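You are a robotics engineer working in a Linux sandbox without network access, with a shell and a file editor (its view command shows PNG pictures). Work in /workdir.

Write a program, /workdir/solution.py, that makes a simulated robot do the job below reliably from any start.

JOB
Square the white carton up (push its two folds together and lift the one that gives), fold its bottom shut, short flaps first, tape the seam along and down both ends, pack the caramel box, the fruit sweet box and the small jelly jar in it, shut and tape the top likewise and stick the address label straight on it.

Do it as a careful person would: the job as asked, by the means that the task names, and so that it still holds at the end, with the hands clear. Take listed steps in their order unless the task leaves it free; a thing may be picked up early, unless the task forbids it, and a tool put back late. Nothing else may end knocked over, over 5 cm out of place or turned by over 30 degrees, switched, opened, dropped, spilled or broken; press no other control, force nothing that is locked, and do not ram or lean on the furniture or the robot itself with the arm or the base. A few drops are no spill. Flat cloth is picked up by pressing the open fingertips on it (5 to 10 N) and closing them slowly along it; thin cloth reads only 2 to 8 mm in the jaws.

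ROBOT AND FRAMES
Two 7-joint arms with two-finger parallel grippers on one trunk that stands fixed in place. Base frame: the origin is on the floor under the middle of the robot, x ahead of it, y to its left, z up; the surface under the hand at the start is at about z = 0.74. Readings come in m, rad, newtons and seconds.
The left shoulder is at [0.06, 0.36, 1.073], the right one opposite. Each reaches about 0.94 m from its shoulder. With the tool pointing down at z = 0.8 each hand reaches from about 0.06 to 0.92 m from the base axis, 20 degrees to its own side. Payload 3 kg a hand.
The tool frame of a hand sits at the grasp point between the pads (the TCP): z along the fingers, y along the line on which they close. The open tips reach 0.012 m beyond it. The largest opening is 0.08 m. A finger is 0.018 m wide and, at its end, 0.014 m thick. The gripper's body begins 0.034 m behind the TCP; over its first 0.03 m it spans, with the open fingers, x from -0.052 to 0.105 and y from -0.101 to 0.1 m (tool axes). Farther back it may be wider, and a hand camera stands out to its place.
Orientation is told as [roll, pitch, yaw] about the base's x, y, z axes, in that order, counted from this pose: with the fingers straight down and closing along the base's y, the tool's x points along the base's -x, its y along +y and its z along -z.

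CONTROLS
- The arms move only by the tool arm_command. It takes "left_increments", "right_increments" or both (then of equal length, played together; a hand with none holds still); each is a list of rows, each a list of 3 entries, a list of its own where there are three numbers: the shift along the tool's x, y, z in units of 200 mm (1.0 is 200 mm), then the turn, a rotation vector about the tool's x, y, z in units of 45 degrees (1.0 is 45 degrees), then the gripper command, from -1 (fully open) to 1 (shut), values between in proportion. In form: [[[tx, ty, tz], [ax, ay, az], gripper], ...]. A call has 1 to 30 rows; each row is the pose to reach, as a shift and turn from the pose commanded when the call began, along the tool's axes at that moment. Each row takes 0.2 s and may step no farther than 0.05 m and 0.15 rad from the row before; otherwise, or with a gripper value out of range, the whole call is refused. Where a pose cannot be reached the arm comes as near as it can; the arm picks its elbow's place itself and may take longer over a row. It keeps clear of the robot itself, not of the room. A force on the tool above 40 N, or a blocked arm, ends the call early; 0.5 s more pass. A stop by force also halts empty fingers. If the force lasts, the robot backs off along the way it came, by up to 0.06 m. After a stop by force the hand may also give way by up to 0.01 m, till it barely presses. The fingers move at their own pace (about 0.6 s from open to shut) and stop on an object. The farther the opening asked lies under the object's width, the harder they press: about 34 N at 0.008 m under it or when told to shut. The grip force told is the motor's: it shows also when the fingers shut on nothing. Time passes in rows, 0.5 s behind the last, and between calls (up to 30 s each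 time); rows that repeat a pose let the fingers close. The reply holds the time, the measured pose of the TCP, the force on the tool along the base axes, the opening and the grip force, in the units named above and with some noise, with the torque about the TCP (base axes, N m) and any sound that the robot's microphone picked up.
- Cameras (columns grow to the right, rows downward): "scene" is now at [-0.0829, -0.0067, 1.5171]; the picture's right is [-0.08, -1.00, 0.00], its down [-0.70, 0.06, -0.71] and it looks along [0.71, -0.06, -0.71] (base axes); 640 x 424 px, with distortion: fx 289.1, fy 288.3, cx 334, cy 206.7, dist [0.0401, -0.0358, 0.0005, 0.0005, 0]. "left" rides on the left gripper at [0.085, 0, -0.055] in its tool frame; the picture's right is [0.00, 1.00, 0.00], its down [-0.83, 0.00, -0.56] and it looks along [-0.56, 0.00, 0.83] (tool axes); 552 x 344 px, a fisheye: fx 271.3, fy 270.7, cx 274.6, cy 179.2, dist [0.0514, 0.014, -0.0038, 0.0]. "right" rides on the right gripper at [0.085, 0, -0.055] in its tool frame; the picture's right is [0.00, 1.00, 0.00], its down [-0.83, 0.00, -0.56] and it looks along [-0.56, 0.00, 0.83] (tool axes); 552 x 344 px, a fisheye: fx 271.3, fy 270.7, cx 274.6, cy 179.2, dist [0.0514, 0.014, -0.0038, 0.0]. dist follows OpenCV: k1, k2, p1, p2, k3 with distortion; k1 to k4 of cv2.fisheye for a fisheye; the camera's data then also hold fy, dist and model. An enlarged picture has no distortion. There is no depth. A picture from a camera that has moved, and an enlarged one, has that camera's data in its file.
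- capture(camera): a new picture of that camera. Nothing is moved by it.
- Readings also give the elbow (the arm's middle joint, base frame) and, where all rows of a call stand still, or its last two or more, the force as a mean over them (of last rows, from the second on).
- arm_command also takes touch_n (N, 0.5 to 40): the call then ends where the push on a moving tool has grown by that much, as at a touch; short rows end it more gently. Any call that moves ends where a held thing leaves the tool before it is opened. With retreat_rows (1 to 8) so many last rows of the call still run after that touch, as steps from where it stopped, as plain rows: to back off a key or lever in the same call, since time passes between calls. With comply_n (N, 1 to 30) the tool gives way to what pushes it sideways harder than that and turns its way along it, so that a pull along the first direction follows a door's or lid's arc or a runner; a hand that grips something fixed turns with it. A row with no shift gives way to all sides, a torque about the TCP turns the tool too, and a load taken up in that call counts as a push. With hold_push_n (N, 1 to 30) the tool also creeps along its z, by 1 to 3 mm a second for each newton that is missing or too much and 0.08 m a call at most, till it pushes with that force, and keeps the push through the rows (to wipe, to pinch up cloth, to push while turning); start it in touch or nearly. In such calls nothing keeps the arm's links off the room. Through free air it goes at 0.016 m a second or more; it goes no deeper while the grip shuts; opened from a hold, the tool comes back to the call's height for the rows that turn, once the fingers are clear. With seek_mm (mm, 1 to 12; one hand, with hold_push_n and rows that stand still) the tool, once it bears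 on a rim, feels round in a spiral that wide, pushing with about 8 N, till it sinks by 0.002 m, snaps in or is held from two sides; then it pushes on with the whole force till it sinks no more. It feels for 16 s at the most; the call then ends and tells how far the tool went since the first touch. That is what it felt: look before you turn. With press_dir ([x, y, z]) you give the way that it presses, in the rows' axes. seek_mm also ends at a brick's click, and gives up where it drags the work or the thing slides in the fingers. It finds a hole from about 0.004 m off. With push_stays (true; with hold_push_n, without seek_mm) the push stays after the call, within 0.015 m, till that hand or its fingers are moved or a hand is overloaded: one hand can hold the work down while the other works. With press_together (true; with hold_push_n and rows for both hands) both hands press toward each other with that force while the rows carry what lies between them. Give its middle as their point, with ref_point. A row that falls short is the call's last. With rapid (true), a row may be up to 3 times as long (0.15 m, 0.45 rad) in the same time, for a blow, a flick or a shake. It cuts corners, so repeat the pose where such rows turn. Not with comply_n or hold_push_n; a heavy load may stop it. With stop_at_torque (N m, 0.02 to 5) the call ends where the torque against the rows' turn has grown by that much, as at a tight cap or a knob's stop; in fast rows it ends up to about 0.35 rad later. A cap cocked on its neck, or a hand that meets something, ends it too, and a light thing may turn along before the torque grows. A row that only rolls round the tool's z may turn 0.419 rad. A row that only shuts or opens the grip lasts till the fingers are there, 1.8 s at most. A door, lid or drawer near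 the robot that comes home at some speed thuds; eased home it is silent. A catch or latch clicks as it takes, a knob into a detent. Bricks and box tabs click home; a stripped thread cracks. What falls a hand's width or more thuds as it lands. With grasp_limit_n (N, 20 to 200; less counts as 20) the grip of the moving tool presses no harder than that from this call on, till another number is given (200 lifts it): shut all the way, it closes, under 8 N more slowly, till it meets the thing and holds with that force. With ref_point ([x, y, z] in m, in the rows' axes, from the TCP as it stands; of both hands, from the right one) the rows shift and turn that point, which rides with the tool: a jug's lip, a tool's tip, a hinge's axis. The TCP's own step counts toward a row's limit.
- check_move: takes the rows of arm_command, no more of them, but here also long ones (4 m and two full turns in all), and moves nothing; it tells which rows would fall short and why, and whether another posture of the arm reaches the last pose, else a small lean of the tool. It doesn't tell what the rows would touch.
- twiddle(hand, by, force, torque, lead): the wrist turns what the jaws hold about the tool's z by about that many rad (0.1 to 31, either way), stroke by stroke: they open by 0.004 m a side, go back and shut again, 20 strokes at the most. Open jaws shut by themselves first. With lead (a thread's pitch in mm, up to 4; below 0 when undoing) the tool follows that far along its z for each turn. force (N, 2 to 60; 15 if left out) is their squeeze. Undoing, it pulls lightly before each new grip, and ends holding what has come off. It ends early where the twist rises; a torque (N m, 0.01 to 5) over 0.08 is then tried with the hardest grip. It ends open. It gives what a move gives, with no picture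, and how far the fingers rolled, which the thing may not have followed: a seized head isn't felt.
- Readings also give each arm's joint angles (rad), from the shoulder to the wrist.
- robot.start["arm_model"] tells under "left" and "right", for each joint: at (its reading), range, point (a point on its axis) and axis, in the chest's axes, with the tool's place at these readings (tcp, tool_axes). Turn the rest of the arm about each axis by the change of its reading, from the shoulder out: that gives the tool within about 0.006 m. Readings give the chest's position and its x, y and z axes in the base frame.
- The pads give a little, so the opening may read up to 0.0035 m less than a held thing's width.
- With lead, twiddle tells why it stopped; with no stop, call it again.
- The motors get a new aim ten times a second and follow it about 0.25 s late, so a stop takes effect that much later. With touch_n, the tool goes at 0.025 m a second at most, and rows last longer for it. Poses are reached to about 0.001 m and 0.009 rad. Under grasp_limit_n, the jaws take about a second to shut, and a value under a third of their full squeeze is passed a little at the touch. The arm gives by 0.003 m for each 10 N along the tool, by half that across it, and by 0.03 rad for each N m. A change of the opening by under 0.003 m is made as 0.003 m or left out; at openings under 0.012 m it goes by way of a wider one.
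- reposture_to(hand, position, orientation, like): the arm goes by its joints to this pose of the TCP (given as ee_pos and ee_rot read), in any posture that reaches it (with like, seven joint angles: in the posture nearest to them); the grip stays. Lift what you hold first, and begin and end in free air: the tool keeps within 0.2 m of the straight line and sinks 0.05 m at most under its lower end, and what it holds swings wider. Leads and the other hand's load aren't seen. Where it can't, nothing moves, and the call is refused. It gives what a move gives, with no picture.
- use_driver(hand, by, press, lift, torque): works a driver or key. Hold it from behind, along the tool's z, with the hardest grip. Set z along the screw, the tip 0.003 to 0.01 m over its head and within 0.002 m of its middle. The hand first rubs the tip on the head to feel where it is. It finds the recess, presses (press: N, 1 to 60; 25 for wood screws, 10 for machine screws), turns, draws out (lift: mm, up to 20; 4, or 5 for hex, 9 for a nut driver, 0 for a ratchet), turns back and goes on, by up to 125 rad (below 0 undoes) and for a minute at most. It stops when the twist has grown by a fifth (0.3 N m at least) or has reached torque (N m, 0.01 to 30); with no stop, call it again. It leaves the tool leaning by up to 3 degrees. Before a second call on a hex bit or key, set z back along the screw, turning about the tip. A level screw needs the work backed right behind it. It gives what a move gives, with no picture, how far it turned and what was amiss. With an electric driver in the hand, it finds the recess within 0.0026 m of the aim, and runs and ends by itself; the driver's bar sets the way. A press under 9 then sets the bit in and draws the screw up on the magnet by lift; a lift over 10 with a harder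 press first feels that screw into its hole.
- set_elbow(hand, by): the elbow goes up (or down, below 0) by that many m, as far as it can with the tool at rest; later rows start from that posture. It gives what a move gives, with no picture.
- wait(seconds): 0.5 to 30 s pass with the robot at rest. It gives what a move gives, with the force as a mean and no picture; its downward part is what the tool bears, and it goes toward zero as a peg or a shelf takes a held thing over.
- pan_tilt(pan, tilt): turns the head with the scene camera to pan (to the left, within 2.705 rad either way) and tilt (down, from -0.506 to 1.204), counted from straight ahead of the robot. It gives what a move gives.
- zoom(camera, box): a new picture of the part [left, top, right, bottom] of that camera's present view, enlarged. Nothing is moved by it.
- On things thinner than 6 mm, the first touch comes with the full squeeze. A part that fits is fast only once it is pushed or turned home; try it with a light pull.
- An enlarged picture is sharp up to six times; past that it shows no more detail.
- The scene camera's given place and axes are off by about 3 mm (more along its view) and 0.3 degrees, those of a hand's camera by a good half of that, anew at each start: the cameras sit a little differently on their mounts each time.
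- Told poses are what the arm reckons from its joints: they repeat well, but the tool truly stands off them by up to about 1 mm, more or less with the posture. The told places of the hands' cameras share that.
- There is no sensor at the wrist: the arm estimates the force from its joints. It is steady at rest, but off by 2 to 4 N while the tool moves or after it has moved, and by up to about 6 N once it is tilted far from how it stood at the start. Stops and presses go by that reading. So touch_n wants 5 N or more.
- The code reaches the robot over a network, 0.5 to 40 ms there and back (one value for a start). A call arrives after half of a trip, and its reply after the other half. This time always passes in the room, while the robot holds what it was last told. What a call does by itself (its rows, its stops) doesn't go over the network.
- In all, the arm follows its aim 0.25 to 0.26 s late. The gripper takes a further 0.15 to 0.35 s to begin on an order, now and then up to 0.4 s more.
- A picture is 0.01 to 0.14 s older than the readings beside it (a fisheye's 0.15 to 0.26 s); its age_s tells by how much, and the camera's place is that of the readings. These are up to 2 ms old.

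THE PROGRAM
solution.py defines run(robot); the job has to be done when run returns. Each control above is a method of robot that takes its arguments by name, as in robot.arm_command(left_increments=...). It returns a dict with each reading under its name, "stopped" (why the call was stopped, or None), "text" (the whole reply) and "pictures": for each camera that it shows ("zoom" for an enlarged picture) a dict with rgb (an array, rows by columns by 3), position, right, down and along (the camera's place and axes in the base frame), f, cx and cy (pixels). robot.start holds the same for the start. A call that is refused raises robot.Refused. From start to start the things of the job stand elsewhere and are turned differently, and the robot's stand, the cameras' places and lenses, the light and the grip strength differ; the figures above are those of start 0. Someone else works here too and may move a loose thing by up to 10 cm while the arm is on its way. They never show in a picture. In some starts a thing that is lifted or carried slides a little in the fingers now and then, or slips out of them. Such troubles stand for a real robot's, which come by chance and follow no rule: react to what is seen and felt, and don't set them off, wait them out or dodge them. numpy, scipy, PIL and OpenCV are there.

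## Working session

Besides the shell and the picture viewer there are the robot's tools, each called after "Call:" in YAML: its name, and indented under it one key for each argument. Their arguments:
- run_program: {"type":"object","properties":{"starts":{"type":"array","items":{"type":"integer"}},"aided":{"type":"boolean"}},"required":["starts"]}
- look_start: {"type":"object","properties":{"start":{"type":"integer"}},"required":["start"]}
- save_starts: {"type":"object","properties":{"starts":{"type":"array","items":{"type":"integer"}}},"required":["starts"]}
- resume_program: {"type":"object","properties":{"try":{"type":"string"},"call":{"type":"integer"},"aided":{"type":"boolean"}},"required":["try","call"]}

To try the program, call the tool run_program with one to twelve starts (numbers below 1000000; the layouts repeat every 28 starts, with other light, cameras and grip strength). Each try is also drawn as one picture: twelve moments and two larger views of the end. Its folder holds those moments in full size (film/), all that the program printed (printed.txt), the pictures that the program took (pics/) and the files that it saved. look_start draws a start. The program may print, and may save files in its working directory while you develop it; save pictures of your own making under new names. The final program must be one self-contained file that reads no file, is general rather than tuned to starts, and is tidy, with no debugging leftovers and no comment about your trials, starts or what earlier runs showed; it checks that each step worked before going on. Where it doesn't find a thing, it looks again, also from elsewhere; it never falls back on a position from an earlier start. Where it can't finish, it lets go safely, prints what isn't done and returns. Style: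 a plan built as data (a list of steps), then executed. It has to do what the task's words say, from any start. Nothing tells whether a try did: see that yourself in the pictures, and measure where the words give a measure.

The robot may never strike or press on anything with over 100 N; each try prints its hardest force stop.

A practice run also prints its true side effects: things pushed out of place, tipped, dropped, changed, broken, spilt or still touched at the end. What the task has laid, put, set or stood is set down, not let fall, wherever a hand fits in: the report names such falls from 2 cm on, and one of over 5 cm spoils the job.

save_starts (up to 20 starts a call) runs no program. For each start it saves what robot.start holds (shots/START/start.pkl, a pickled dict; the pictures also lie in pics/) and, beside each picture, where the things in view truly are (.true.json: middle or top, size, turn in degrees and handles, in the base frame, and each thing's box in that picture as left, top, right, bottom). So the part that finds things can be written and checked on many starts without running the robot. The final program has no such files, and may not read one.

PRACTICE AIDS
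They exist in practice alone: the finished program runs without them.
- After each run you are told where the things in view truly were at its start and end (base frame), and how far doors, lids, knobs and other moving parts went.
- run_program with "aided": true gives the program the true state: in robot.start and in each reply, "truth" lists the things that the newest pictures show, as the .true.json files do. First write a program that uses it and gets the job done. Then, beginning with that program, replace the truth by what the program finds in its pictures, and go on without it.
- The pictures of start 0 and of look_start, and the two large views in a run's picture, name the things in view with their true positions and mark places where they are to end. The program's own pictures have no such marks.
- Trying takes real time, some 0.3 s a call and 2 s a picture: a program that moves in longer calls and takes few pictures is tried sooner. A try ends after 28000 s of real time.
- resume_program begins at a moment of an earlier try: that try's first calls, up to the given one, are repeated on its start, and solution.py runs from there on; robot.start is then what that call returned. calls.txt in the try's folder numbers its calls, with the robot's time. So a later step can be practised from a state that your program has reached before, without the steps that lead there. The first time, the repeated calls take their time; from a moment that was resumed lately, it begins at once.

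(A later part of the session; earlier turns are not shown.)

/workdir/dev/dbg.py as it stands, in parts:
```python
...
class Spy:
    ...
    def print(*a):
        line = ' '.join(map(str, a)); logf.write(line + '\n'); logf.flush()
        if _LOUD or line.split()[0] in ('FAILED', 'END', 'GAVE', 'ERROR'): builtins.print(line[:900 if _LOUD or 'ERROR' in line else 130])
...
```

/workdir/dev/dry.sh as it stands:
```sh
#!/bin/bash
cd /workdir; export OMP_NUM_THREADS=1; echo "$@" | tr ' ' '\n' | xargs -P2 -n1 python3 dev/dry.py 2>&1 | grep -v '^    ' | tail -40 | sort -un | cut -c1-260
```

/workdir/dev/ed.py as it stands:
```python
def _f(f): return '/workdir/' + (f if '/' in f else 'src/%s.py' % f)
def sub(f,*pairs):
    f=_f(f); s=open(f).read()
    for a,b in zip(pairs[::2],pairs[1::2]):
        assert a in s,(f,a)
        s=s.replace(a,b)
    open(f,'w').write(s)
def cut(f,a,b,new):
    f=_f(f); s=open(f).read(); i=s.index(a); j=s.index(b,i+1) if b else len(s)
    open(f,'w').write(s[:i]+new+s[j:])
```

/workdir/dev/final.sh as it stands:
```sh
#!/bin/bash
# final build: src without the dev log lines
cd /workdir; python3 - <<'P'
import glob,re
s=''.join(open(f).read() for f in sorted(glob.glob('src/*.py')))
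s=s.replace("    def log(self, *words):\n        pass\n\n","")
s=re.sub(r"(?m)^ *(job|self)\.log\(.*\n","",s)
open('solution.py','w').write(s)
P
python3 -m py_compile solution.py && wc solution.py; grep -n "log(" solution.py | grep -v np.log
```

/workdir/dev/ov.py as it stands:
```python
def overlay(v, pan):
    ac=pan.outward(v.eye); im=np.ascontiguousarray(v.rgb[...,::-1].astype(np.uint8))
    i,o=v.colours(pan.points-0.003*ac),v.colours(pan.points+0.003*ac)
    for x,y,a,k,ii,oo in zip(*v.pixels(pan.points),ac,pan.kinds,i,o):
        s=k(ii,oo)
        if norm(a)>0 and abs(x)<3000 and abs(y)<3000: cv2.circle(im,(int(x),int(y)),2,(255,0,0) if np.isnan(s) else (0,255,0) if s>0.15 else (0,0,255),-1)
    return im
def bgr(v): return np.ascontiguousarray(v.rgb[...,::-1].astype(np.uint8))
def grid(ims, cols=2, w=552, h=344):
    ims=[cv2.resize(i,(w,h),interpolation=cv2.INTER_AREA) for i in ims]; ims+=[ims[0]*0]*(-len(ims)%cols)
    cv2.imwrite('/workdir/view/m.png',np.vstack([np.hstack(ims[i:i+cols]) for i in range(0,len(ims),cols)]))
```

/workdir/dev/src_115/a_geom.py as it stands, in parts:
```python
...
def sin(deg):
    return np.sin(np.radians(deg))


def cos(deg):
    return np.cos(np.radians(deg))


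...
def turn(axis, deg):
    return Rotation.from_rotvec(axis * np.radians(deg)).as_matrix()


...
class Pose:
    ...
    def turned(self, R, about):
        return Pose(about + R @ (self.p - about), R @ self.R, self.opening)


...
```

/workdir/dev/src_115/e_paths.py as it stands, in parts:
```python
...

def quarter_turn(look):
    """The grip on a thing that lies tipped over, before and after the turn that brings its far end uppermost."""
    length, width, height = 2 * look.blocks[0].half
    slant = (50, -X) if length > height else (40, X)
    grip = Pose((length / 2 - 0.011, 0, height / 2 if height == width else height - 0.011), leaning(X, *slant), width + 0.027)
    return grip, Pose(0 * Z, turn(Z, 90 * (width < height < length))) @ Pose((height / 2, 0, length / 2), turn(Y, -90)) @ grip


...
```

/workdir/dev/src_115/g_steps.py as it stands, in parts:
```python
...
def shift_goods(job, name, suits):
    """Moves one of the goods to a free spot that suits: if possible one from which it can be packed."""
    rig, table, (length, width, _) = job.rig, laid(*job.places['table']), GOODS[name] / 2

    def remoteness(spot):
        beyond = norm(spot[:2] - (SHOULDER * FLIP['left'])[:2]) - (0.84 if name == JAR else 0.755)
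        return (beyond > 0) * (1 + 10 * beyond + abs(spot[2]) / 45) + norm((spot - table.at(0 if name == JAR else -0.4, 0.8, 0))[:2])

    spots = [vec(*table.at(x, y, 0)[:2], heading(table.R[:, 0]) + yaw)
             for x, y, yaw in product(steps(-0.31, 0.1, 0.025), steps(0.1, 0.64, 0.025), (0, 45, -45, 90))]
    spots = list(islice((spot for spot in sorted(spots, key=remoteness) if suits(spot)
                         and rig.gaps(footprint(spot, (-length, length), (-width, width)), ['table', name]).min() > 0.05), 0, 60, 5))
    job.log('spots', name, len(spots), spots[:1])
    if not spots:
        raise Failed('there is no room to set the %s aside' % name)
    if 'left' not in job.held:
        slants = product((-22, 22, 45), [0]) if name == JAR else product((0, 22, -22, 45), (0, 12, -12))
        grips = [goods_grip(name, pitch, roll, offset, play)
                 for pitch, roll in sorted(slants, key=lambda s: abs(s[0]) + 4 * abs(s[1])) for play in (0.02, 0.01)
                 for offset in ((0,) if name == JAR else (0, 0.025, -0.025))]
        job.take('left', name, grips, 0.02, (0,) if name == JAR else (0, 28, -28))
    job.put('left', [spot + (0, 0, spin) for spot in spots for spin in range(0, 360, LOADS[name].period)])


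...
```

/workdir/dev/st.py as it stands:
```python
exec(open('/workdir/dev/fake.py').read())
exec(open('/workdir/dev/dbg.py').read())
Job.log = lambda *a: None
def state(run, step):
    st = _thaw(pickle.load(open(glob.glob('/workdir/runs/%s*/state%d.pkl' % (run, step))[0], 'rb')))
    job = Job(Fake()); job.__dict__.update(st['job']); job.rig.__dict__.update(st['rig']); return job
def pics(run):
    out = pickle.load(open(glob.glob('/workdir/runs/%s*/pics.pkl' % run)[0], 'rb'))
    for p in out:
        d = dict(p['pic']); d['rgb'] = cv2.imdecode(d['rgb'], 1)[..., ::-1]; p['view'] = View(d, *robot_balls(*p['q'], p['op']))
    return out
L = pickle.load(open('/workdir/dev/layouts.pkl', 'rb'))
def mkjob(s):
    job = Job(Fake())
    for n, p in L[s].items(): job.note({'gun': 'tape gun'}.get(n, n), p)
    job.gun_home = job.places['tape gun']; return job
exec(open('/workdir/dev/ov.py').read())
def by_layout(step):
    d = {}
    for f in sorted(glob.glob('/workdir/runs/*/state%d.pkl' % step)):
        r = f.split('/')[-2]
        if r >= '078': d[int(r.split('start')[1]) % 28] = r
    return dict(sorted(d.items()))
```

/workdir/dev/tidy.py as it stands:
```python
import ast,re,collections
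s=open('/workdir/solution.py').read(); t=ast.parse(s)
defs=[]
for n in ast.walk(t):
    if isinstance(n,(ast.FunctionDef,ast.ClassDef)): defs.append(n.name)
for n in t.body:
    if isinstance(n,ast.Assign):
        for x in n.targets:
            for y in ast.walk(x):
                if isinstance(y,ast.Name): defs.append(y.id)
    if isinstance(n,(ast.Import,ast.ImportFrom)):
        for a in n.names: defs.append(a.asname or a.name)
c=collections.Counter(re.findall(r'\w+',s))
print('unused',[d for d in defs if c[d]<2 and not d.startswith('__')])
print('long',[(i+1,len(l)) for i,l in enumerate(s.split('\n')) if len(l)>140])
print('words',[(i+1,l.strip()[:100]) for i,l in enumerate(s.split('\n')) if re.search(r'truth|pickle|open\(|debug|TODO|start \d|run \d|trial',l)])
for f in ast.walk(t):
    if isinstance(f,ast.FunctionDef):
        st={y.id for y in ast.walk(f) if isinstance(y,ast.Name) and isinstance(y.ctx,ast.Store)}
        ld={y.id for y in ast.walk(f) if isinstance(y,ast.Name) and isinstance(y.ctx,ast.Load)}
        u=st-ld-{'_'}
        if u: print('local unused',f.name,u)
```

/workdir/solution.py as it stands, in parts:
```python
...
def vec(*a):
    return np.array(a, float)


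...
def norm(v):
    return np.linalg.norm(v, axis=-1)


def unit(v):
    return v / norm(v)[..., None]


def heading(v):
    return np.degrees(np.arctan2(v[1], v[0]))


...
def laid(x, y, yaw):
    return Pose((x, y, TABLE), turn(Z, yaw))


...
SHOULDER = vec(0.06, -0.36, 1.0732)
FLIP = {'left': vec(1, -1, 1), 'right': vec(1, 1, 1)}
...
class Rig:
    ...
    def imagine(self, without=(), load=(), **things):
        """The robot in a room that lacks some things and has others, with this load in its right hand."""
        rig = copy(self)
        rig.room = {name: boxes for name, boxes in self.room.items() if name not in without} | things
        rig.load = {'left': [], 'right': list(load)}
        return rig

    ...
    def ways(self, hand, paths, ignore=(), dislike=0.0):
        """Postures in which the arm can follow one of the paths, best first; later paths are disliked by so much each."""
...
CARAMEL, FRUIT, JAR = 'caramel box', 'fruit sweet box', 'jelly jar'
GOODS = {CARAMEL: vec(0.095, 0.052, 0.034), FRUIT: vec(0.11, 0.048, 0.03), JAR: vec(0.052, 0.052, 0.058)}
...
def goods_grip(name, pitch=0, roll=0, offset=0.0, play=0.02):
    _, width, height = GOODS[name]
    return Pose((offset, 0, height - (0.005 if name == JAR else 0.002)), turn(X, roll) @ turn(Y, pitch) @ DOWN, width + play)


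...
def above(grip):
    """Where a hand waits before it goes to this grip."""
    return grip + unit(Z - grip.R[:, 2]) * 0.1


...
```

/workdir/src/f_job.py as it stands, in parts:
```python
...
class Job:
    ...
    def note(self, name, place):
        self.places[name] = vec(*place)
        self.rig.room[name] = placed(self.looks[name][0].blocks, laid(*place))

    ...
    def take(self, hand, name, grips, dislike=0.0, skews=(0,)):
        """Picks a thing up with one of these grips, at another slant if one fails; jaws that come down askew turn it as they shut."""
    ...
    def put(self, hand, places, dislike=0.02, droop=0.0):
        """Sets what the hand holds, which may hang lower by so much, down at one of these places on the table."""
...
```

Call:
run_program:
  starts: [1044,1045,1046,1047,1048,1049,1050,1051,1052,1053,1054,1055]

```text
start 1044: the program ran to its end; ended at 1217 s after 558 calls; force stops 0; side effects: none; picture: runs/115_start1044/film.png
truly, at the start (base frame, m): white carton middle [0.651, 0.08, 0.742], turned -92.0 degrees; caramel box middle [0.602, 0.398, 0.757], turned 100.0 degrees; white carton inside top [0.604, 0.081, 0.828], turned -92.0 degrees; fruit sweet box middle [0.679, 0.329, 0.755], turned -95.0 degrees; small jelly jar middle [0.774, 0.359, 0.769], turned -64.0 degrees; address label middle [0.555, -0.422, 0.815], turned -92.0 degrees; white carton back bottom flap middle [0.549, -0.087, 0.752], turned to 0.0 degrees (shut 90.0, open 0.0); white carton right bottom flap middle [0.552, -0.122, 0.745], turned to -0.0 degrees (shut 90.0, open 0.0); white carton back wall middle [0.645, -0.09, 0.752], turned to 178.0 degrees (shut 90.0, open 0.0); white carton left bottom flap middle [0.56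, 0.118, 0.749], turned to 0.0 degrees (shut 90.0, open 0.0); white carton front bottom flap middle [0.554, 0.083, 0.742], turned to 0.0 degrees (shut 90.0, open 0.0); white carton back top flap middle [0.742, -0.093, 0.752], turned to 0.0 degrees (shut 90.0, open 0.0); red tape gun middle [0.672, -0.296, 0.769], turned -2.0 degrees; white carton left wall middle [0.652, 0.115, 0.749], turned to 2.0 degrees (shut 90.0, open 0.0); white carton front top flap middle [0.747, 0.077, 0.742], turned to 0.0 degrees (shut 90.0, open 0.0); label feeder middle [0.581, -0.423, 0.777], turned -92.0 degrees
truly, at the end (base frame, m): white carton middle [0.686, 0.148, 0.795], turned -58.0 degrees; white carton inside top [0.613, 0.102, 0.748], turned -58.0 degrees; address label middle [0.644, 0.122, 0.85], turned -148.0 degrees
truly, parts that move: white carton back bottom flap turns from 90 (shut) to 0 (open) degrees: 0 at the start, -2.9 to 90.6 on the way, 90 at the end; white carton right bottom flap turns from 90 (shut) to 0 (open) degrees: -0 at the start, -0 to 163.2 on the way, 89.7 at the end; white carton back wall turns from 90 (shut) to 0 (open) degrees: 178 at the start, 45 to 178 on the way, 90.9 at the end; white carton left bottom flap turns from 90 (shut) to 0 (open) degrees: 0 at the start, 0 to 151.2 on the way, 89.7 at the end; white carton front bottom flap turns from 90 (shut) to 0 (open) degrees: 0 at the start, 0 to 90.5 on the way, 90 at the end; white carton back top flap turns from 90 (shut) to 0 (open) degrees: 0 at the start, -1.4 to 90.6 on the way, 90.5 at the end; white carton left wall turns from 90 (shut) to 0 (open) degrees: 2 at the start, 2 to 135 on the way, 89.1 at the end; white carton front top flap turns from 90 (shut) to 0 (open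) degrees: 0 at the start, -0.4 to 90.5 on the way, 90.5 at the end
The parcel is packed, taped and labelled.

start 1045: the program ran to its end; ended at 1360 s after 661 calls; force stops 0; side effects: none; picture: runs/115_start1045/film.png
truly, at the start (base frame, m): white carton middle [0.61, -0.104, 0.742], turned -101.0 degrees; caramel box middle [0.578, 0.121, 0.757], turned -165.0 degrees; white carton inside top [0.564, -0.094, 0.828], turned -101.0 degrees; fruit sweet box middle [0.75, 0.127, 0.755], turned -66.0 degrees; small jelly jar middle [0.844, 0.02, 0.769], turned -143.0 degrees; address label middle [0.464, -0.61, 0.815], turned -112.0 degrees; white carton back bottom flap middle [0.482, -0.251, 0.752], turned to 0.0 degrees (shut 90.0, open 0.0); white carton back wall middle [0.576, -0.27, 0.752], turned to 178.0 degrees (shut 90.0, open 0.0); white carton front bottom flap middle [0.515, -0.085, 0.742], turned to 0.0 degrees (shut 90.0, open 0.0); white carton back top flap middle [0.67, -0.289, 0.752], turned to 0.0 degrees (shut 90.0, open 0.0); white carton left bottom flap middle [0.526, -0.051, 0.749], turned to 0.0 degrees (shut 90.0, open 0.0); red tape gun middle [0.55, -0.469, 0.769], turned -10.0 degrees; white carton left wall middle [0.617, -0.069, 0.749], turned to 2.0 degrees (shut 90.0, open 0.0); white carton left top flap middle [0.707, -0.088, 0.749], turned to 0.0 degrees (shut 90.0, open 0.0); white carton front top flap middle [0.704, -0.123, 0.742], turned to 0.0 degrees (shut 90.0, open 0.0)
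truly, at the end (base frame, m): white carton middle [0.65, 0.083, 0.795], turned -54.0 degrees; address label middle [0.61, 0.051, 0.85], turned -145.0 degrees; label feeder middle [0.488, -0.62, 0.777], turned -112.0 degrees
truly, parts that move: white carton back bottom flap turns from 90 (shut) to 0 (open) degrees: 0 at the start, -2.9 to 90.5 on the way, 90 at the end; white carton back wall turns from 90 (shut) to 0 (open) degrees: 178 at the start, 45 to 178 on the way, 90.6 at the end; white carton front bottom flap turns from 90 (shut) to 0 (open) degrees: 0 at the start, 0 to 90.6 on the way, 90.1 at the end; white carton back top flap turns from 90 (shut) to 0 (open) degrees: 0 at the start, 0 to 90.6 on the way, 90.5 at the end; white carton left bottom flap turns from 90 (shut) to 0 (open) degrees: 0 at the start, 0 to 157 on the way, 89.9 at the end; white carton left wall turns from 90 (shut) to 0 (open) degrees: 2 at the start, 2 to 135 on the way, 89.4 at the end; white carton left top flap turns from 90 (shut) to 0 (open) degrees: 0 at the start, 0 to 154.4 on the way, 94.3 at the end; white carton front top flap turns from 90 (shut) to 0 (open) degrees: 0 at the start, -0.2 to 90.5 on the way, 90.5 at the end
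Attempt 1 to fold the short top flaps failed: the carton has moved.
The parcel is packed, taped and labelled.

start 1046: the program ran to its end; ended at 1152 s after 527 calls; force stops 0; side effects: none; picture: runs/115_start1046/film.png
truly, at the start (base frame, m): white carton middle [0.632, 0.102, 0.742], turned -79.0 degrees; caramel box middle [0.644, 0.308, 0.757], turned -171.0 degrees; white carton inside top [0.586, 0.093, 0.828], turned -79.0 degrees; fruit sweet box middle [0.771, 0.413, 0.755], turned 37.0 degrees; small jelly jar middle [0.76, 0.278, 0.769], turned 71.0 degrees; address label middle [0.651, -0.435, 0.815], turned -120.0 degrees; white carton back bottom flap middle [0.57, -0.083, 0.752], turned to 0.0 degrees (shut 90.0, open 0.0); white carton back wall middle [0.665, -0.065, 0.752], turned to 178.0 degrees (shut 90.0, open 0.0); white carton front bottom flap middle [0.537, 0.083, 0.742], turned to 0.0 degrees (shut 90.0, open 0.0); white carton back top flap middle [0.759, -0.047, 0.752], turned to 0.0 degrees (shut 90.0, open 0.0); white carton left bottom flap middle [0.535, 0.119, 0.749], turned to 0.0 degrees (shut 90.0, open 0.0); red tape gun middle [0.746, -0.284, 0.769], turned -6.0 degrees; white carton left wall middle [0.625, 0.136, 0.749], turned to 2.0 degrees (shut 90.0, open 0.0); white carton front top flap middle [0.727, 0.12, 0.742], turned to 0.0 degrees (shut 90.0, open 0.0); white carton left top flap middle [0.716, 0.154, 0.749], turned to 0.0 degrees (shut 90.0, open 0.0); label feeder middle [0.674, -0.448, 0.777], turned -120.0 degrees
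truly, at the end (base frame, m): white carton middle [0.686, 0.117, 0.795], turned -59.0 degrees; white carton inside top [0.611, 0.073, 0.748], turned -59.0 degrees; address label middle [0.649, 0.094, 0.85], turned 30.0 degrees
truly, parts that move: white carton back bottom flap turns from 90 (shut) to 0 (open) degrees: 0 at the start, -2.8 to 90.5 on the way, 90 at the end; white carton back wall turns from 90 (shut) to 0 (open) degrees: 178 at the start, 45 to 178 on the way, 91.7 at the end; white carton front bottom flap turns from 90 (shut) to 0 (open) degrees: 0 at the start, 0 to 90.4 on the way, 90 at the end; white carton back top flap turns from 90 (shut) to 0 (open) degrees: 0 at the start, 0 to 90.5 on the way, 90.4 at the end; white carton left bottom flap turns from 90 (shut) to 0 (open) degrees: 0 at the start, 0 to 152.4 on the way, 89.7 at the end; white carton left wall turns from 90 (shut) to 0 (open) degrees: 2 at the start, 2 to 135 on the way, 88.3 at the end; white carton front top flap turns from 90 (shut) to 0 (open) degrees: 0 at the start, 0 to 90.5 on the way, 90.4 at the end; white carton left top flap turns from 90 (shut) to 0 (open) degrees: 0 at the start, 0 to 157 on the way, 95.8 at the end
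The parcel is packed, taped and labelled.

start 1047: the program ran to its end; ended at 1303 s after 618 calls; force stops 1, the hardest at 40 N; side effects: none; picture: runs/115_start1047/film.png
truly, at the start (base frame, m): white carton middle [0.6, 0.176, 0.742], turned -85.0 degrees; caramel box middle [0.522, 0.499, 0.757], turned -149.0 degrees; white carton inside top [0.554, 0.172, 0.828], turned -85.0 degrees; fruit sweet box middle [0.672, 0.497, 0.755], turned -36.0 degrees; small jelly jar middle [0.821, 0.435, 0.769], turned 153.0 degrees; address label middle [0.542, -0.348, 0.815], turned -97.0 degrees; white carton left bottom flap middle [0.505, 0.203, 0.749], turned to 0.0 degrees (shut 90.0, open 0.0); white carton back bottom flap middle [0.519, -0.002, 0.752], turned to 0.0 degrees (shut 90.0, open 0.0); white carton left wall middle [0.597, 0.211, 0.749], turned to 2.0 degrees (shut 90.0, open 0.0); white carton back wall middle [0.615, 0.007, 0.752], turned to 178.0 degrees (shut 90.0, open 0.0); white carton front bottom flap middle [0.504, 0.167, 0.742], turned to 0.0 degrees (shut 90.0, open 0.0); white carton left top flap middle [0.689, 0.219, 0.749], turned to 0.0 degrees (shut 90.0, open 0.0); white carton back top flap middle [0.711, 0.015, 0.752], turned to 0.0 degrees (shut 90.0, open 0.0); white carton front top flap middle [0.696, 0.184, 0.742], turned to 0.0 degrees (shut 90.0, open 0.0); red tape gun middle [0.685, -0.171, 0.769], turned 3.0 degrees
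truly, at the end (base frame, m): white carton middle [0.673, 0.192, 0.795], turned -60.0 degrees; white carton inside top [0.598, 0.148, 0.748], turned -60.0 degrees; small jelly jar middle [0.561, 0.109, 0.774], turned 33.0 degrees; address label middle [0.632, 0.165, 0.85], turned -150.0 degrees
truly, parts that move: white carton left bottom flap turns from 90 (shut) to 0 (open) degrees: 0 at the start, 0 to 155 on the way, 89.7 at the end; white carton back bottom flap turns from 90 (shut) to 0 (open) degrees: 0 at the start, -2.9 to 90.6 on the way, 90 at the end; white carton left wall turns from 90 (shut) to 0 (open) degrees: 2 at the start, 2 to 135 on the way, 89.4 at the end; white carton back wall turns from 90 (shut) to 0 (open) degrees: 178 at the start, 45 to 178 on the way, 90.6 at the end; white carton front bottom flap turns from 90 (shut) to 0 (open) degrees: 0 at the start, 0 to 90.6 on the way, 90 at the end; white carton left top flap turns from 90 (shut) to 0 (open) degrees: 0 at the start, 0 to 155.4 on the way, 94.9 at the end; white carton back top flap turns from 90 (shut) to 0 (open) degrees: 0 at the start, 0 to 90.6 on the way, 90.5 at the end; white carton front top flap turns from 90 (shut) to 0 (open) degrees: 0 at the start, -0.1 to 90.6 on the way, 90.5 at the end
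The parcel is packed, taped and labelled.

start 1048: the program ran to its end; ended at 1374 s after 632 calls; force stops 1, the hardest at 40 N; side effects: none; picture: runs/115_start1048/film.png
truly, at the start (base frame, m): caramel box middle [0.473, 0.517, 0.757], turned 18.0 degrees; white carton inside top [0.606, 0.281, 0.828], turned -78.0 degrees; fruit sweet box middle [0.606, 0.634, 0.755], turned -84.0 degrees; small jelly jar middle [0.766, 0.535, 0.769], turned -62.0 degrees; address label middle [0.68, -0.219, 0.815], turned -78.0 degrees; white carton back bottom flap middle [0.594, 0.105, 0.752], turned to 0.0 degrees (shut 90.0, open 0.0); white carton right bottom flap middle [0.605, 0.071, 0.745], turned to -0.0 degrees (shut 90.0, open 0.0); white carton back wall middle [0.688, 0.125, 0.752], turned to 178.0 degrees (shut 90.0, open 0.0); white carton front bottom flap middle [0.558, 0.271, 0.742], turned to 0.0 degrees (shut 90.0, open 0.0); white carton left bottom flap middle [0.555, 0.306, 0.749], turned to 0.0 degrees (shut 90.0, open 0.0); white carton left wall middle [0.645, 0.325, 0.749], turned to 2.0 degrees (shut 90.0, open 0.0); white carton back top flap middle [0.782, 0.145, 0.752], turned to 0.0 degrees (shut 90.0, open 0.0); red tape gun middle [0.763, -0.068, 0.769], turned 12.0 degrees; label feeder middle [0.705, -0.214, 0.777], turned -78.0 degrees
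truly, at the end (base frame, m): white carton middle [0.66, 0.311, 0.795], turned -56.0 degrees; white carton inside top [0.589, 0.262, 0.748], turned -56.0 degrees; address label middle [0.622, 0.279, 0.85], turned -146.0 degrees; white carton left top flap middle [0.546, 0.326, 0.842], turned to 93.1 degrees (shut 90.0, open 0.0); white carton left wall middle [0.521, 0.362, 0.795], turned to 89.0 degrees (shut 90.0, open 0.0)
truly, parts that move: white carton back bottom flap turns from 90 (shut) to 0 (open) degrees: 0 at the start, -2.8 to 90.5 on the way, 90 at the end; white carton right bottom flap turns from 90 (shut) to 0 (open) degrees: -0 at the start, -0 to 156.4 on the way, 89.7 at the end; white carton back wall turns from 90 (shut) to 0 (open) degrees: 178 at the start, 45 to 178 on the way, 91 at the end; white carton front bottom flap turns from 90 (shut) to 0 (open) degrees: 0 at the start, 0 to 90.6 on the way, 90 at the end; white carton left bottom flap turns from 90 (shut) to 0 (open) degrees: 0 at the start, 0 to 156.6 on the way, 89.7 at the end; white carton left wall turns from 90 (shut) to 0 (open) degrees: 2 at the start, 2 to 135 on the way, 89 at the end; white carton back top flap turns from 90 (shut) to 0 (open) degrees: 0 at the start, 0 to 90.5 on the way, 90.4 at the end; white carton left top flap turns from 90 (shut) to 0 (open) degrees: 0 at the start, 0 to 153 on the way, 93.1 at the end
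The parcel is packed, taped and labelled.

start 1049: the program ran to its end; ended at 176 s after 95 calls; force stops 0; side effects: none; picture: runs/115_start1049/film.png
truly, at the start (base frame, m): white carton middle [0.695, 0.074, 0.742], turned -89.0 degrees; caramel box middle [0.851, 0.274, 0.757], turned -22.0 degrees; white carton inside top [0.648, 0.074, 0.828], turned -89.0 degrees; fruit sweet box middle [0.661, 0.276, 0.755], turned -18.0 degrees; small jelly jar middle [0.881, 0.178, 0.769], turned 83.0 degrees; address label middle [0.622, -0.432, 0.815], turned -89.0 degrees; white carton back bottom flap middle [0.601, -0.097, 0.752], turned to 0.0 degrees (shut 90.0, open 0.0); white carton back wall middle [0.697, -0.096, 0.752], turned to 178.0 degrees (shut 90.0, open 0.0); white carton front bottom flap middle [0.598, 0.073, 0.742], turned to 0.0 degrees (shut 90.0, open 0.0); white carton left bottom flap middle [0.602, 0.108, 0.749], turned to 0.0 degrees (shut 90.0, open 0.0); white carton back top flap middle [0.794, -0.094, 0.752], turned to 0.0 degrees (shut 90.0, open 0.0); red tape gun middle [0.734, -0.3, 0.769], turned 1.0 degrees; white carton left wall middle [0.694, 0.109, 0.749], turned to 2.0 degrees (shut 90.0, open 0.0); label feeder middle [0.648, -0.431, 0.777], turned -89.0 degrees; white carton front top flap middle [0.791, 0.076, 0.742], turned to 0.0 degrees (shut 90.0, open 0.0); white carton left top flap middle [0.787, 0.111, 0.749], turned to 0.0 degrees (shut 90.0, open 0.0)
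truly, at the end (base frame, m): white carton middle [0.695, 0.074, 0.742], turned -89.0 degrees; caramel box middle [0.851, 0.274, 0.757], turned -22.0 degrees; white carton inside top [0.648, 0.074, 0.828], turned -89.0 degrees; fruit sweet box middle [0.661, 0.276, 0.755], turned -18.0 degrees; small jelly jar middle [0.92, 0.086, 0.769], turned 87.0 degrees; address label middle [0.622, -0.432, 0.815], turned -89.0 degrees
truly, parts that move: white carton back bottom flap turns from 90 (shut) to 0 (open) degrees: 0 at the start, 0 to 0 on the way, 0 at the end; white carton back wall turns from 90 (shut) to 0 (open) degrees: 178 at the start, 178 to 178 on the way, 178 at the end; white carton front bottom flap turns from 90 (shut) to 0 (open) degrees: 0 at the start, 0 to 0 on the way, 0 at the end; white carton left bottom flap turns from 90 (shut) to 0 (open) degrees: 0 at the start, 0 to 0 on the way, 0 at the end; white carton back top flap turns from 90 (shut) to 0 (open) degrees: 0 at the start, 0 to 0 on the way, 0 at the end; white carton left wall turns from 90 (shut) to 0 (open) degrees: 2 at the start, 2 to 2 on the way, 2 at the end; white carton front top flap turns from 90 (shut) to 0 (open) degrees: 0 at the start, 0 to 0 on the way, 0 at the end; white carton left top flap turns from 90 (shut) to 0 (open) degrees: 0 at the start, 0 to 0 on the way, 0 at the end
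Attempt 1 to set the goods aside failed: the left arm finds no way there.
Attempt 2 to set the goods aside failed: the left arm finds no way there.
Attempt 3 to set the goods aside failed: the left arm finds no way there.
Attempt 4 to set the goods aside failed: the left arm finds no way there.
Not done: set the goods aside; set the tape gun aside; slide the flat carton between the hands; open the carton; square the carton; stand the carton bottom up; fold the short bottom flaps; fold the long bottom flaps; take the tape gun; tape the bottom; put the tape gun down; check the bottom tape; turn the carton upright; check that it stands upright; pack the caramel box; pack the fruit sweet box; pack the jelly jar; fold the short top flaps; fold the long top flaps; take the tape gun again; tape the top; put the tape gun down again; check the top tape; take the label; stick the label on; press the label down; check the label; slide the parcel aside; fetch the tape gun; slide the tape gun back; take the hands away.

start 1050: the program ran to its end; ended at 1164 s after 542 calls; force stops 0; side effects: none; picture: runs/115_start1050/film.png
truly, at the start (base frame, m): caramel box middle [0.557, 0.226, 0.757], turned 168.0 degrees; white carton inside top [0.587, 0.049, 0.828], turned -96.0 degrees; fruit sweet box middle [0.656, 0.379, 0.755], turned -126.0 degrees; small jelly jar middle [0.831, 0.191, 0.769], turned -71.0 degrees; address label middle [0.503, -0.45, 0.815], turned -96.0 degrees; white carton back wall middle [0.617, -0.125, 0.752], turned to 178.0 degrees (shut 90.0, open 0.0); white carton back top flap middle [0.713, -0.135, 0.752], turned to 0.0 degrees (shut 90.0, open 0.0); red tape gun middle [0.629, -0.332, 0.769], turned -6.0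 degrees; white carton back bottom flap middle [0.521, -0.115, 0.752], turned to 0.0 degrees (shut 90.0, open 0.0); white carton left bottom flap middle [0.546, 0.088, 0.749], turned to 0.0 degrees (shut 90.0, open 0.0); white carton front bottom flap middle [0.538, 0.054, 0.742], turned to 0.0 degrees (shut 90.0, open 0.0); label feeder middle [0.529, -0.453, 0.777], turned -96.0 degrees; white carton front top flap middle [0.73, 0.034, 0.742], turned to 0.0 degrees (shut 90.0, open 0.0); white carton left wall middle [0.638, 0.079, 0.749], turned to 2.0 degrees (shut 90.0, open 0.0); white carton left top flap middle [0.73, 0.069, 0.749], turned to 0.0 degrees (shut 90.0, open 0.0)
truly, at the end (base frame, m): white carton middle [0.654, 0.102, 0.795], turned -55.0 degrees; caramel box middle [0.629, 0.05, 0.763], turned -143.0 degrees; white carton inside top [0.583, 0.051, 0.748], turned -55.0 degrees; small jelly jar middle [0.552, 0.006, 0.775], turned -154.0 degrees; address label middle [0.619, 0.074, 0.85], turned -145.0 degrees; label feeder middle [0.529, -0.453, 0.777], turned -96.0 degrees
truly, parts that move: white carton back wall turns from 90 (shut) to 0 (open) degrees: 178 at the start, 45 to 178 on the way, 90.5 at the end; white carton back top flap turns from 90 (shut) to 0 (open) degrees: 0 at the start, 0 to 90.6 on the way, 90.5 at the end; white carton back bottom flap turns from 90 (shut) to 0 (open) degrees: 0 at the start, -2.9 to 90.5 on the way, 90 at the end; white carton left bottom flap turns from 90 (shut) to 0 (open) degrees: 0 at the start, 0 to 152.3 on the way, 89.7 at the end; white carton front bottom flap turns from 90 (shut) to 0 (open) degrees: 0 at the start, 0 to 90.6 on the way, 90 at the end; white carton front top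 flap turns from 90 (shut) to 0 (open) degrees: 0 at the start, -0.1 to 90.6 on the way, 90.6 at the end; white carton left wall turns from 90 (shut) to 0 (open) degrees: 2 at the start, 2 to 135 on the way, 89.5 at the end; white carton left top flap turns from 90 (shut) to 0 (open) degrees: 0 at the start, 0 to 157 on the way, 96 at the end
The parcel is packed, taped and labelled.

start 1051: the program ran to its end; ended at 1257 s after 579 calls; force stops 0; side effects: none; picture: runs/115_start1051/film.png
truly, at the start (base frame, m): white carton middle [0.72, -0.116, 0.742], turned -99.0 degrees; caramel box middle [0.902, 0.175, 0.757], turned 127.0 degrees; white carton inside top [0.674, -0.109, 0.828], turned -99.0 degrees; fruit sweet box middle [0.751, 0.065, 0.755], turned -163.0 degrees; small jelly jar middle [0.765, 0.22, 0.769], turned -47.0 degrees; address label middle [0.565, -0.603, 0.815], turned -99.0 degrees; white carton back bottom flap middle [0.599, -0.269, 0.752], turned to 0.0 degrees (shut 90.0, open 0.0); white carton right bottom flap middle [0.598, -0.304, 0.745], turned to -0.0 degrees (shut 90.0, open 0.0); white carton back wall middle [0.695, -0.284, 0.752], turned to 178.0 degrees (shut 90.0, open 0.0); red tape gun middle [0.697, -0.491, 0.769], turned -9.0 degrees; white carton back top flap middle [0.79, -0.298, 0.752], turned to 0.0 degrees (shut 90.0, open 0.0); label feeder middle [0.591, -0.607, 0.777], turned -99.0 degrees; white carton front bottom flap middle [0.625, -0.101, 0.742], turned to 0.0 degrees (shut 90.0, open 0.0); white carton left bottom flap middle [0.634, -0.067, 0.749], turned to 0.0 degrees (shut 90.0, open 0.0); white carton left wall middle [0.726, -0.081, 0.749], turned to 2.0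 degrees (shut 90.0, open 0.0); white carton front top flap middle [0.816, -0.13, 0.742], turned to 0.0 degrees (shut 90.0, open 0.0)
truly, at the end (base frame, m): white carton middle [0.73, 0.09, 0.795], turned -54.0 degrees; address label middle [0.694, 0.067, 0.85], turned 36.0 degrees
truly, parts that move: white carton back bottom flap turns from 90 (shut) to 0 (open) degrees: 0 at the start, -2.7 to 90.6 on the way, 90 at the end; white carton right bottom flap turns from 90 (shut) to 0 (open) degrees: -0 at the start, -0 to 155.8 on the way, 89.7 at the end; white carton back wall turns from 90 (shut) to 0 (open) degrees: 178 at the start, 45 to 178 on the way, 90.2 at the end; white carton back top flap turns from 90 (shut) to 0 (open) degrees: 0 at the start, 0 to 90.6 on the way, 90.5 at the end; white carton front bottom flap turns from 90 (shut) to 0 (open) degrees: 0 at the start, 0 to 90.6 on the way, 90 at the end; white carton left bottom flap turns from 90 (shut) to 0 (open) degrees: 0 at the start, 0 to 156.1 on the way, 89.9 at the end; white carton left wall turns from 90 (shut) to 0 (open) degrees: 2 at the start, 2 to 135 on the way, 89.8 at the end; white carton front top flap turns from 90 (shut) to 0 (open) degrees: 0 at the start, -0.8 to 90.6 on the way, 90.5 at the end
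Attempt 1 to put the tape gun down failed: stopped (right hand): the held thing left the tool.
The parcel is packed, taped and labelled.

start 1052: the program ran to its end; ended at 1088 s after 500 calls; force stops 0; side effects: none; picture: runs/115_start1052/film.png
truly, at the start (base frame, m): white carton middle [0.674, -0.095, 0.742], turned -90.0 degrees; caramel box middle [0.665, 0.131, 0.757], turned -117.0 degrees; white carton inside top [0.627, -0.095, 0.828], turned -90.0 degrees; fruit sweet box middle [0.738, 0.254, 0.755], turned 140.0 degrees; small jelly jar middle [0.866, 0.185, 0.769], turned -28.0 degrees; address label middle [0.528, -0.629, 0.815], turned -109.0 degrees; white carton back bottom flap middle [0.577, -0.265, 0.752], turned to 0.0 degrees (shut 90.0, open 0.0); white carton back wall middle [0.674, -0.265, 0.752], turned to 178.0 degrees (shut 90.0, open 0.0); red tape gun middle [0.663, -0.453, 0.769], turned -21.0 degrees; white carton back top flap middle [0.77, -0.265, 0.752], turned to 0.0 degrees (shut 90.0, open 0.0); white carton front bottom flap middle [0.577, -0.095, 0.742], turned to 0.0 degrees (shut 90.0, open 0.0); white carton left bottom flap middle [0.581, -0.06, 0.749], turned to 0.0 degrees (shut 90.0, open 0.0); white carton left wall middle [0.674, -0.06, 0.749], turned to 2.0 degrees (shut 90.0, open 0.0); white carton front top flap middle [0.77, -0.095, 0.742], turned to 0.0 degrees (shut 90.0, open 0.0); white carton left top flap middle [0.766, -0.06, 0.749], turned to 0.0 degrees (shut 90.0, open 0.0); label feeder middle [0.552, -0.638, 0.777], turned -109.0 degrees
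truly, at the end (base frame, m): white carton middle [0.667, 0.091, 0.795], turned -57.0 degrees; white carton inside top [0.594, 0.044, 0.748], turned -57.0 degrees; address label middle [0.626, 0.067, 0.85], turned -147.0 degrees
truly, parts that move: white carton back bottom flap turns from 90 (shut) to 0 (open) degrees: 0 at the start, -2.7 to 90.6 on the way, 90 at the end; white carton back wall turns from 90 (shut) to 0 (open) degrees: 178 at the start, 45 to 178 on the way, 89.9 at the end; white carton back top flap turns from 90 (shut) to 0 (open) degrees: 0 at the start, 0 to 90.6 on the way, 90.5 at the end; white carton front bottom flap turns from 90 (shut) to 0 (open) degrees: 0 at the start, 0 to 90.7 on the way, 90 at the end; white carton left bottom flap turns from 90 (shut) to 0 (open) degrees: 0 at the start, 0 to 151.9 on the way, 89.7 at the end; white carton left wall turns from 90 (shut) to 0 (open) degrees: 2 at the start, 2 to 135 on the way, 90.1 at the end; white carton front top flap turns from 90 (shut) to 0 (open) degrees: 0 at the start, -1.2 to 90.6 on the way, 90.6 at the end; white carton left top flap turns from 90 (shut) to 0 (open) degrees: 0 at the start, 0 to 156.9 on the way, 95.9 at the end
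The parcel is packed, taped and labelled.

start 1053: the program ran to its end; ended at 1238 s after 564 calls; force stops 0; side effects: none; picture: runs/115_start1053/film.png
truly, at the start (base frame, m): white carton middle [0.686, -0.137, 0.742], turned -103.0 degrees; caramel box middle [0.67, 0.121, 0.757], turned 141.0 degrees; white carton inside top [0.64, -0.127, 0.828], turned -103.0 degrees; fruit sweet box middle [0.848, 0.104, 0.755], turned -26.0 degrees; small jelly jar middle [0.922, 0.194, 0.769], turned -104.0 degrees; address label middle [0.652, -0.645, 0.815], turned -93.0 degrees; white carton back bottom flap middle [0.554, -0.282, 0.752], turned to 0.0 degrees (shut 90.0, open 0.0); white carton back wall middle [0.648, -0.303, 0.752], turned to 178.0 degrees (shut 90.0, open 0.0); white carton front bottom flap middle [0.592, -0.116, 0.742], turned to 0.0 degrees (shut 90.0, open 0.0); white carton left bottom flap middle [0.603, -0.083, 0.749], turned to 0.0 degrees (shut 90.0, open 0.0); white carton back top flap middle [0.742, -0.324, 0.752], turned to 0.0 degrees (shut 90.0, open 0.0); white carton left wall middle [0.693, -0.103, 0.749], turned to 2.0 degrees (shut 90.0, open 0.0); white carton front top flap middle [0.78, -0.159, 0.742], turned to 0.0 degrees (shut 90.0, open 0.0); white carton left top flap middle [0.784, -0.123, 0.749], turned to 0.0 degrees (shut 90.0, open 0.0)
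truly, at the end (base frame, m): white carton middle [0.751, 0.097, 0.795], turned -54.0 degrees; address label middle [0.716, 0.066, 0.85], turned -144.0 degrees
truly, parts that move: white carton back bottom flap turns from 90 (shut) to 0 (open) degrees: 0 at the start, -2.6 to 90.3 on the way, 90 at the end; white carton back wall turns from 90 (shut) to 0 (open) degrees: 178 at the start, 45 to 178 on the way, 92.2 at the end; white carton front bottom flap turns from 90 (shut) to 0 (open) degrees: 0 at the start, 0 to 90.5 on the way, 90 at the end; white carton left bottom flap turns from 90 (shut) to 0 (open) degrees: 0 at the start, 0 to 160.6 on the way, 89.7 at the end; white carton back top flap turns from 90 (shut) to 0 (open) degrees: 0 at the start, 0 to 90.4 on the way, 90.3 at the end; white carton left wall turns from 90 (shut) to 0 (open) degrees: 2 at the start, 2 to 135 on the way, 87.8 at the end; white carton front top flap turns from 90 (shut) to 0 (open) degrees: 0 at the start, -0.4 to 90.4 on the way, 90.4 at the end; white carton left top flap turns from 90 (shut) to 0 (open) degrees: 0 at the start, 0 to 158.3 on the way, 96.8 at the end
The parcel is packed, taped and labelled.

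start 1054: the program ran to its end; ended at 1252 s after 570 calls; force stops 0; side effects: none; picture: runs/115_start1054/film.png
truly, at the start (base frame, m): white carton middle [0.736, 0.134, 0.742], turned -96.0 degrees; caramel box middle [0.697, 0.353, 0.757], turned -118.0 degrees; white carton inside top [0.689, 0.139, 0.828], turned -96.0 degrees; fruit sweet box middle [0.896, 0.424, 0.755], turned 118.0 degrees; small jelly jar middle [0.893, 0.278, 0.769], turned -84.0 degrees; address label middle [0.577, -0.408, 0.815], turned -92.0 degrees; white carton left bottom flap middle [0.648, 0.179, 0.749], turned to 0.0 degrees (shut 90.0, open 0.0); white carton back bottom flap middle [0.622, -0.025, 0.752], turned to 0.0 degrees (shut 90.0, open 0.0); white carton right bottom flap middle [0.623, -0.06, 0.745], turned to -0.0 degrees (shut 90.0, open 0.0); white carton front bottom flap middle [0.64, 0.144, 0.742], turned to 0.0 degrees (shut 90.0, open 0.0); white carton left wall middle [0.74, 0.169, 0.749], turned to 2.0 degrees (shut 90.0, open 0.0)
truly, at the end (base frame, m): white carton middle [0.742, 0.15, 0.795], turned -50.0 degrees; white carton inside top [0.676, 0.095, 0.748], turned -50.0 degrees; small jelly jar middle [0.651, 0.05, 0.774], turned 165.0 degrees; address label middle [0.714, 0.118, 0.85], turned -140.0 degrees
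truly, parts that move: white carton left bottom flap turns from 90 (shut) to 0 (open) degrees: 0 at the start, 0 to 153.9 on the way, 89.7 at the end; white carton back bottom flap turns from 90 (shut) to 0 (open) degrees: 0 at the start, -3 to 90.4 on the way, 90 at the end; white carton right bottom flap turns from 90 (shut) to 0 (open) degrees: -0 at the start, -0 to 156.8 on the way, 89.7 at the end; white carton front bottom flap turns from 90 (shut) to 0 (open) degrees: 0 at the start, 0 to 90.4 on the way, 90 at the end; white carton left wall turns from 90 (shut) to 0 (open) degrees: 2 at the start, 2 to 135 on the way, 88.1 at the end; white carton left top flap turns from 90 (shut) to 0 (open) degrees: 0 at the start, 0 to 156.9 on the way, 95.9 at the end; white carton front top flap turns from 90 (shut) to 0 (open) degrees: 0 at the start, -0.8 to 90.4 on the way, 90.4 at the end; white carton back top flap turns from 90 (shut) to 0 (open) degrees: 0 at the start, 0 to 90.4 on the way, 90.3 at the end
The parcel is packed, taped and labelled.

start 1055: the program ran to its end; ended at 1234 s after 571 calls; force stops 0; side effects: none; picture: runs/115_start1055/film.png
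truly, at the start (base frame, m): white carton middle [0.699, 0.107, 0.742], turned -84.0 degrees; caramel box middle [0.591, 0.308, 0.757], turned -56.0 degrees; white carton inside top [0.652, 0.102, 0.828], turned -84.0 degrees; fruit sweet box middle [0.707, 0.446, 0.755], turned 113.0 degrees; small jelly jar middle [0.84, 0.342, 0.769], turned -7.0 degrees; address label middle [0.674, -0.404, 0.815], turned -84.0 degrees; white carton back bottom flap middle [0.622, -0.072, 0.752], turned to 0.0 degrees (shut 90.0, open 0.0); white carton right bottom flap middle [0.629, -0.107, 0.745], turned to -0.0 degrees (shut 90.0, open 0.0); white carton front bottom flap middle [0.603, 0.096, 0.742], turned to 0.0 degrees (shut 90.0, open 0.0); white carton left bottom flap middle [0.604, 0.132, 0.749], turned to 0.0 degrees (shut 90.0, open 0.0); white carton back wall middle [0.718, -0.062, 0.752], turned to 178.0 degrees (shut 90.0, open 0.0); white carton left wall middle [0.695, 0.142, 0.749], turned to 2.0 degrees (shut 90.0, open 0.0); white carton back top flap middle [0.813, -0.052, 0.752], turned to 0.0 degrees (shut 90.0, open 0.0); red tape gun middle [0.773, -0.262, 0.769], turned 6.0 degrees; white carton front top flap middle [0.795, 0.117, 0.742], turned to 0.0 degrees (shut 90.0, open 0.0)
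truly, at the end (base frame, m): white carton middle [0.715, 0.171, 0.795], turned -57.0 degrees; white carton inside top [0.642, 0.124, 0.748], turned -57.0 degrees; small jelly jar middle [0.609, 0.084, 0.774], turned -130.0 degrees; address label middle [0.679, 0.143, 0.85], turned -147.0 degrees
truly, parts that move: white carton back bottom flap turns from 90 (shut) to 0 (open) degrees: 0 at the start, -2.8 to 90.6 on the way, 90 at the end; white carton right bottom flap turns from 90 (shut) to 0 (open) degrees: -0 at the start, -0 to 151.6 on the way, 89.7 at the end; white carton front bottom flap turns from 90 (shut) to 0 (open) degrees: 0 at the start, 0 to 90.7 on the way, 90 at the end; white carton left bottom flap turns from 90 (shut) to 0 (open) degrees: 0 at the start, 0 to 160.8 on the way, 89.7 at the end; white carton back wall turns from 90 (shut) to 0 (open) degrees: 178 at the start, 45 to 178 on the way, 90.5 at the end; white carton left wall turns from 90 (shut) to 0 (open) degrees: 2 at the start, 2 to 135 on the way, 89.5 at the end; white carton back top flap turns from 90 (shut) to 0 (open) degrees: 0 at the start, 0 to 90.6 on the way, 90.5 at the end; white carton front top flap turns from 90 (shut) to 0 (open) degrees: 0 at the start, -0.1 to 90.5 on the way, 90.5 at the end
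The parcel is packed, taped and labelled.
```

```bash
cd /workdir; sed -n '/^def solve/,/^def body/p' solution.py | head -60; grep -n "^Q_LOW\|^Q_HIGH\|^SHOULDER" solution.py; cat > /tmp/t3.py <<'P'
exec(open('/workdir/dev/st.py').read())
job=mkjob(1049%28); rig=job.rig
sh=(SHOULDER*FLIP['left'])[:2]; d=unit(vec(0.92,0.086)-sh); print('need',norm(vec(0.92,0.086)-sh))
def ok(r,pitch,off,step):
    place=vec(*(sh+d*r),0)
    paths=[[above(g),g] for spin in range(0,360,step) for g in [laid(*(place+Z*(spin+heading(vec(*d,0))+7)))@goods_grip(JAR,pitch,0,off)] if g.R[:2,2]@d>0.25]
    return bool(rig.imagine([*GOODS]).ways('left',paths,['arm',JAR],1))
for pitch in (-22,22,45,-45,55,-55,-65):
    lo,hi=0.7,0.95
    for _ in range(7):
        m=(lo+hi)/2
        if ok(m,pitch,0,30): lo=m
        else: hi=m
    print(pitch,round(lo,3),end=' | ')
P
export OMP_NUM_THREADS=1; python3 /tmp/t3.py
```

```text
def solve(hand, pose, Q, rounds=6):
    """From each row of Q, the nearest joint angles that reach the pose, and by how much they miss."""
    f = FLIP[hand]
    goal_p, goal_R = pose.p * f, pose.R * np.outer(f, f)
    for i in range(rounds + 1):
        p, R = chain(Q)
        twist = Rotation.from_matrix(goal_R @ R[:, 7].transpose(0, 2, 1)).as_rotvec()
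        error = np.hstack([goal_p - p[:, 7], 0.3 * twist])
        if i == rounds or norm(error).max() < 2e-4:
            return Q, norm(error)
        Jt = jacobian(p, R)
        for _ in range(2):
            dq = (Jt @ np.linalg.solve(Jt.transpose(0, 2, 1) @ Jt + 1e-4 * np.eye(6), error[..., None]))[..., 0]
            stuck = ((Q <= Q_LOW) & (dq < 0)) | ((Q >= Q_HIGH) & (dq > 0))
            if not stuck.any():
                break
            Jt = Jt * ~stuck[..., None]
        Q = np.clip(Q + dq / np.maximum(1, np.abs(dq).max(1, keepdims=True) / 0.5), Q_LOW, Q_HIGH)


def follow(hand, poses, Q):
    """Joint angles along the poses from each row of Q, and the worst miss of each."""
    track, worst = [], np.zeros(len(Q))
    for pose in poses:
        Q, miss = solve(hand, pose, Q, 4)
        track.append(Q)
        worst = np.maximum(worst, miss)
    return np.stack(track, 1), worst


def stances(hand, pose, seeds):
    """Closely spaced joint angles that all put the tool at this pose."""
    Q, miss = solve(hand, pose, seeds, 25)
    found = np.zeros((0, 7))
    for _ in range(12):
        known = len(found)
        for q in Q[miss < 5e-4]:
            if (norm(found - q) > 0.14).all():
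                found = np.vstack([found, q])
        if len(found) == known:
            break
        idle = 0.18 * np.linalg.svd(jacobian(*chain(found[known:])))[0][..., 6]
        Q, miss = solve(hand, pose, np.clip(np.vstack([found[known:] + idle, found[known:] - idle]), Q_LOW, Q_HIGH))
    return found


def body(hand, Q, extra=()):
157:Q_LOW = vec(-2.862, -1.728, -2.862, 0.47, -2.862, -0.576, -3.648)
158:Q_HIGH = vec(2.862, 1.728, 2.862, 3.037, 2.862, 3.124, 2.077)
162:SHOULDER = vec(0.06, -0.36, 1.0732)
need 0.9025940394219321
-22 0.868 | 22 0.868 | 45 0.901 | -45 0.815 | 55 0.901 | -55 0.7 | -65 0.7 | 
```

```bash
cd /workdir && python3 - <<'P'
exec(open('/workdir/dev/ed.py').read())
cut('g_steps',"        slants = product((-22, 22, 45), [0])","    job.put('left', [spot + (0, 0, spin)",'''        job.take('left', name, shifting_grips(name), 0.02, (0,) if name == JAR else (0, 28, -28))
''')
sub('e_paths','def quarter_turn(look):','''def shifting_grips(name):
    """Grips with which one of the goods can be set aside: the surest first, then those that reach farther or need less room."""
    if name == JAR:
        return [goods_grip(name, pitch, 0, offset, play)
                for pitch, offset in ((-22, 0), (22, 0), (45, 0), (50, 0.004), (50, 0.009)) for play in (0.02, 0.01)]
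    slants = sorted(product((0, 22, -22, 45), (0, 12, -12)), key=lambda slant: abs(slant[0]) + 4 * abs(slant[1]))
    return [goods_grip(name, *slant, offset, play) for slant in slants for play in (0.02, 0.01) for offset in (0, 0.025, -0.025)]


def quarter_turn(look):''')
P
cat > /tmp/t3.py <<'P'
exec(open('/workdir/dev/st.py').read())
sh=(SHOULDER*FLIP['left'])[:2]
for name in GOODS:
    D=np.array([norm(vec(*L[s][name][:2])+r*vec(cos(a),sin(a))-sh) for s in range(28) for a in range(0,360,15) for r in (0.05,0.075,0.1)])
    print(name,[(t,round(float((D>t).mean()),3)) for t in (0.9,0.912,0.93)])
job=mkjob(1049%28); rig=job.rig; d=unit(vec(0.92,0.086)-sh)
for r in (0.9026,0.907,0.911):
    job.note(JAR,(*(sh+d*r),0))
    paths=[[above(g),g] for grip in shifting_grips(JAR) for spin in range(0,360,30) for g in [laid(*job.places[JAR])@grip.turned(turn(Z,spin),0)]]
    print(r,[(w.index//24,round(w.cost,1)) for w in rig.ways('left',paths,['arm',JAR],0.02)[:1]])
P
export OMP_NUM_THREADS=1; python3 /tmp/t3.py
```

```text
caramel box [(0.9, 0.024), (0.912, 0.019), (0.93, 0.011)]
fruit sweet box [(0.9, 0.023), (0.912, 0.016), (0.93, 0.007)]
jelly jar [(0.9, 0.069), (0.912, 0.055), (0.93, 0.031)]
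0.9026 [(3, np.float64(2.6))]
0.907 [(4, np.float64(3.0))]
0.911 [(4, np.float64(3.7))]
```

```bash
cd /workdir && export OMP_NUM_THREADS=1; timeout 500 dev/dry.sh 13 2>&1 | tail -2 | cut -c1-200; dev/final.sh; python3 dev/tidy.py | head -2; cp solution.py dev/solution_116.py; cp -r src dev/src_116
```

```text
13 (choose wh 31s) J C F [110 28] 1.9 [110 22] 1.5 #457 148rad 68deg 61s
  2459  15421 119507 solution.py
unused []
long []
```

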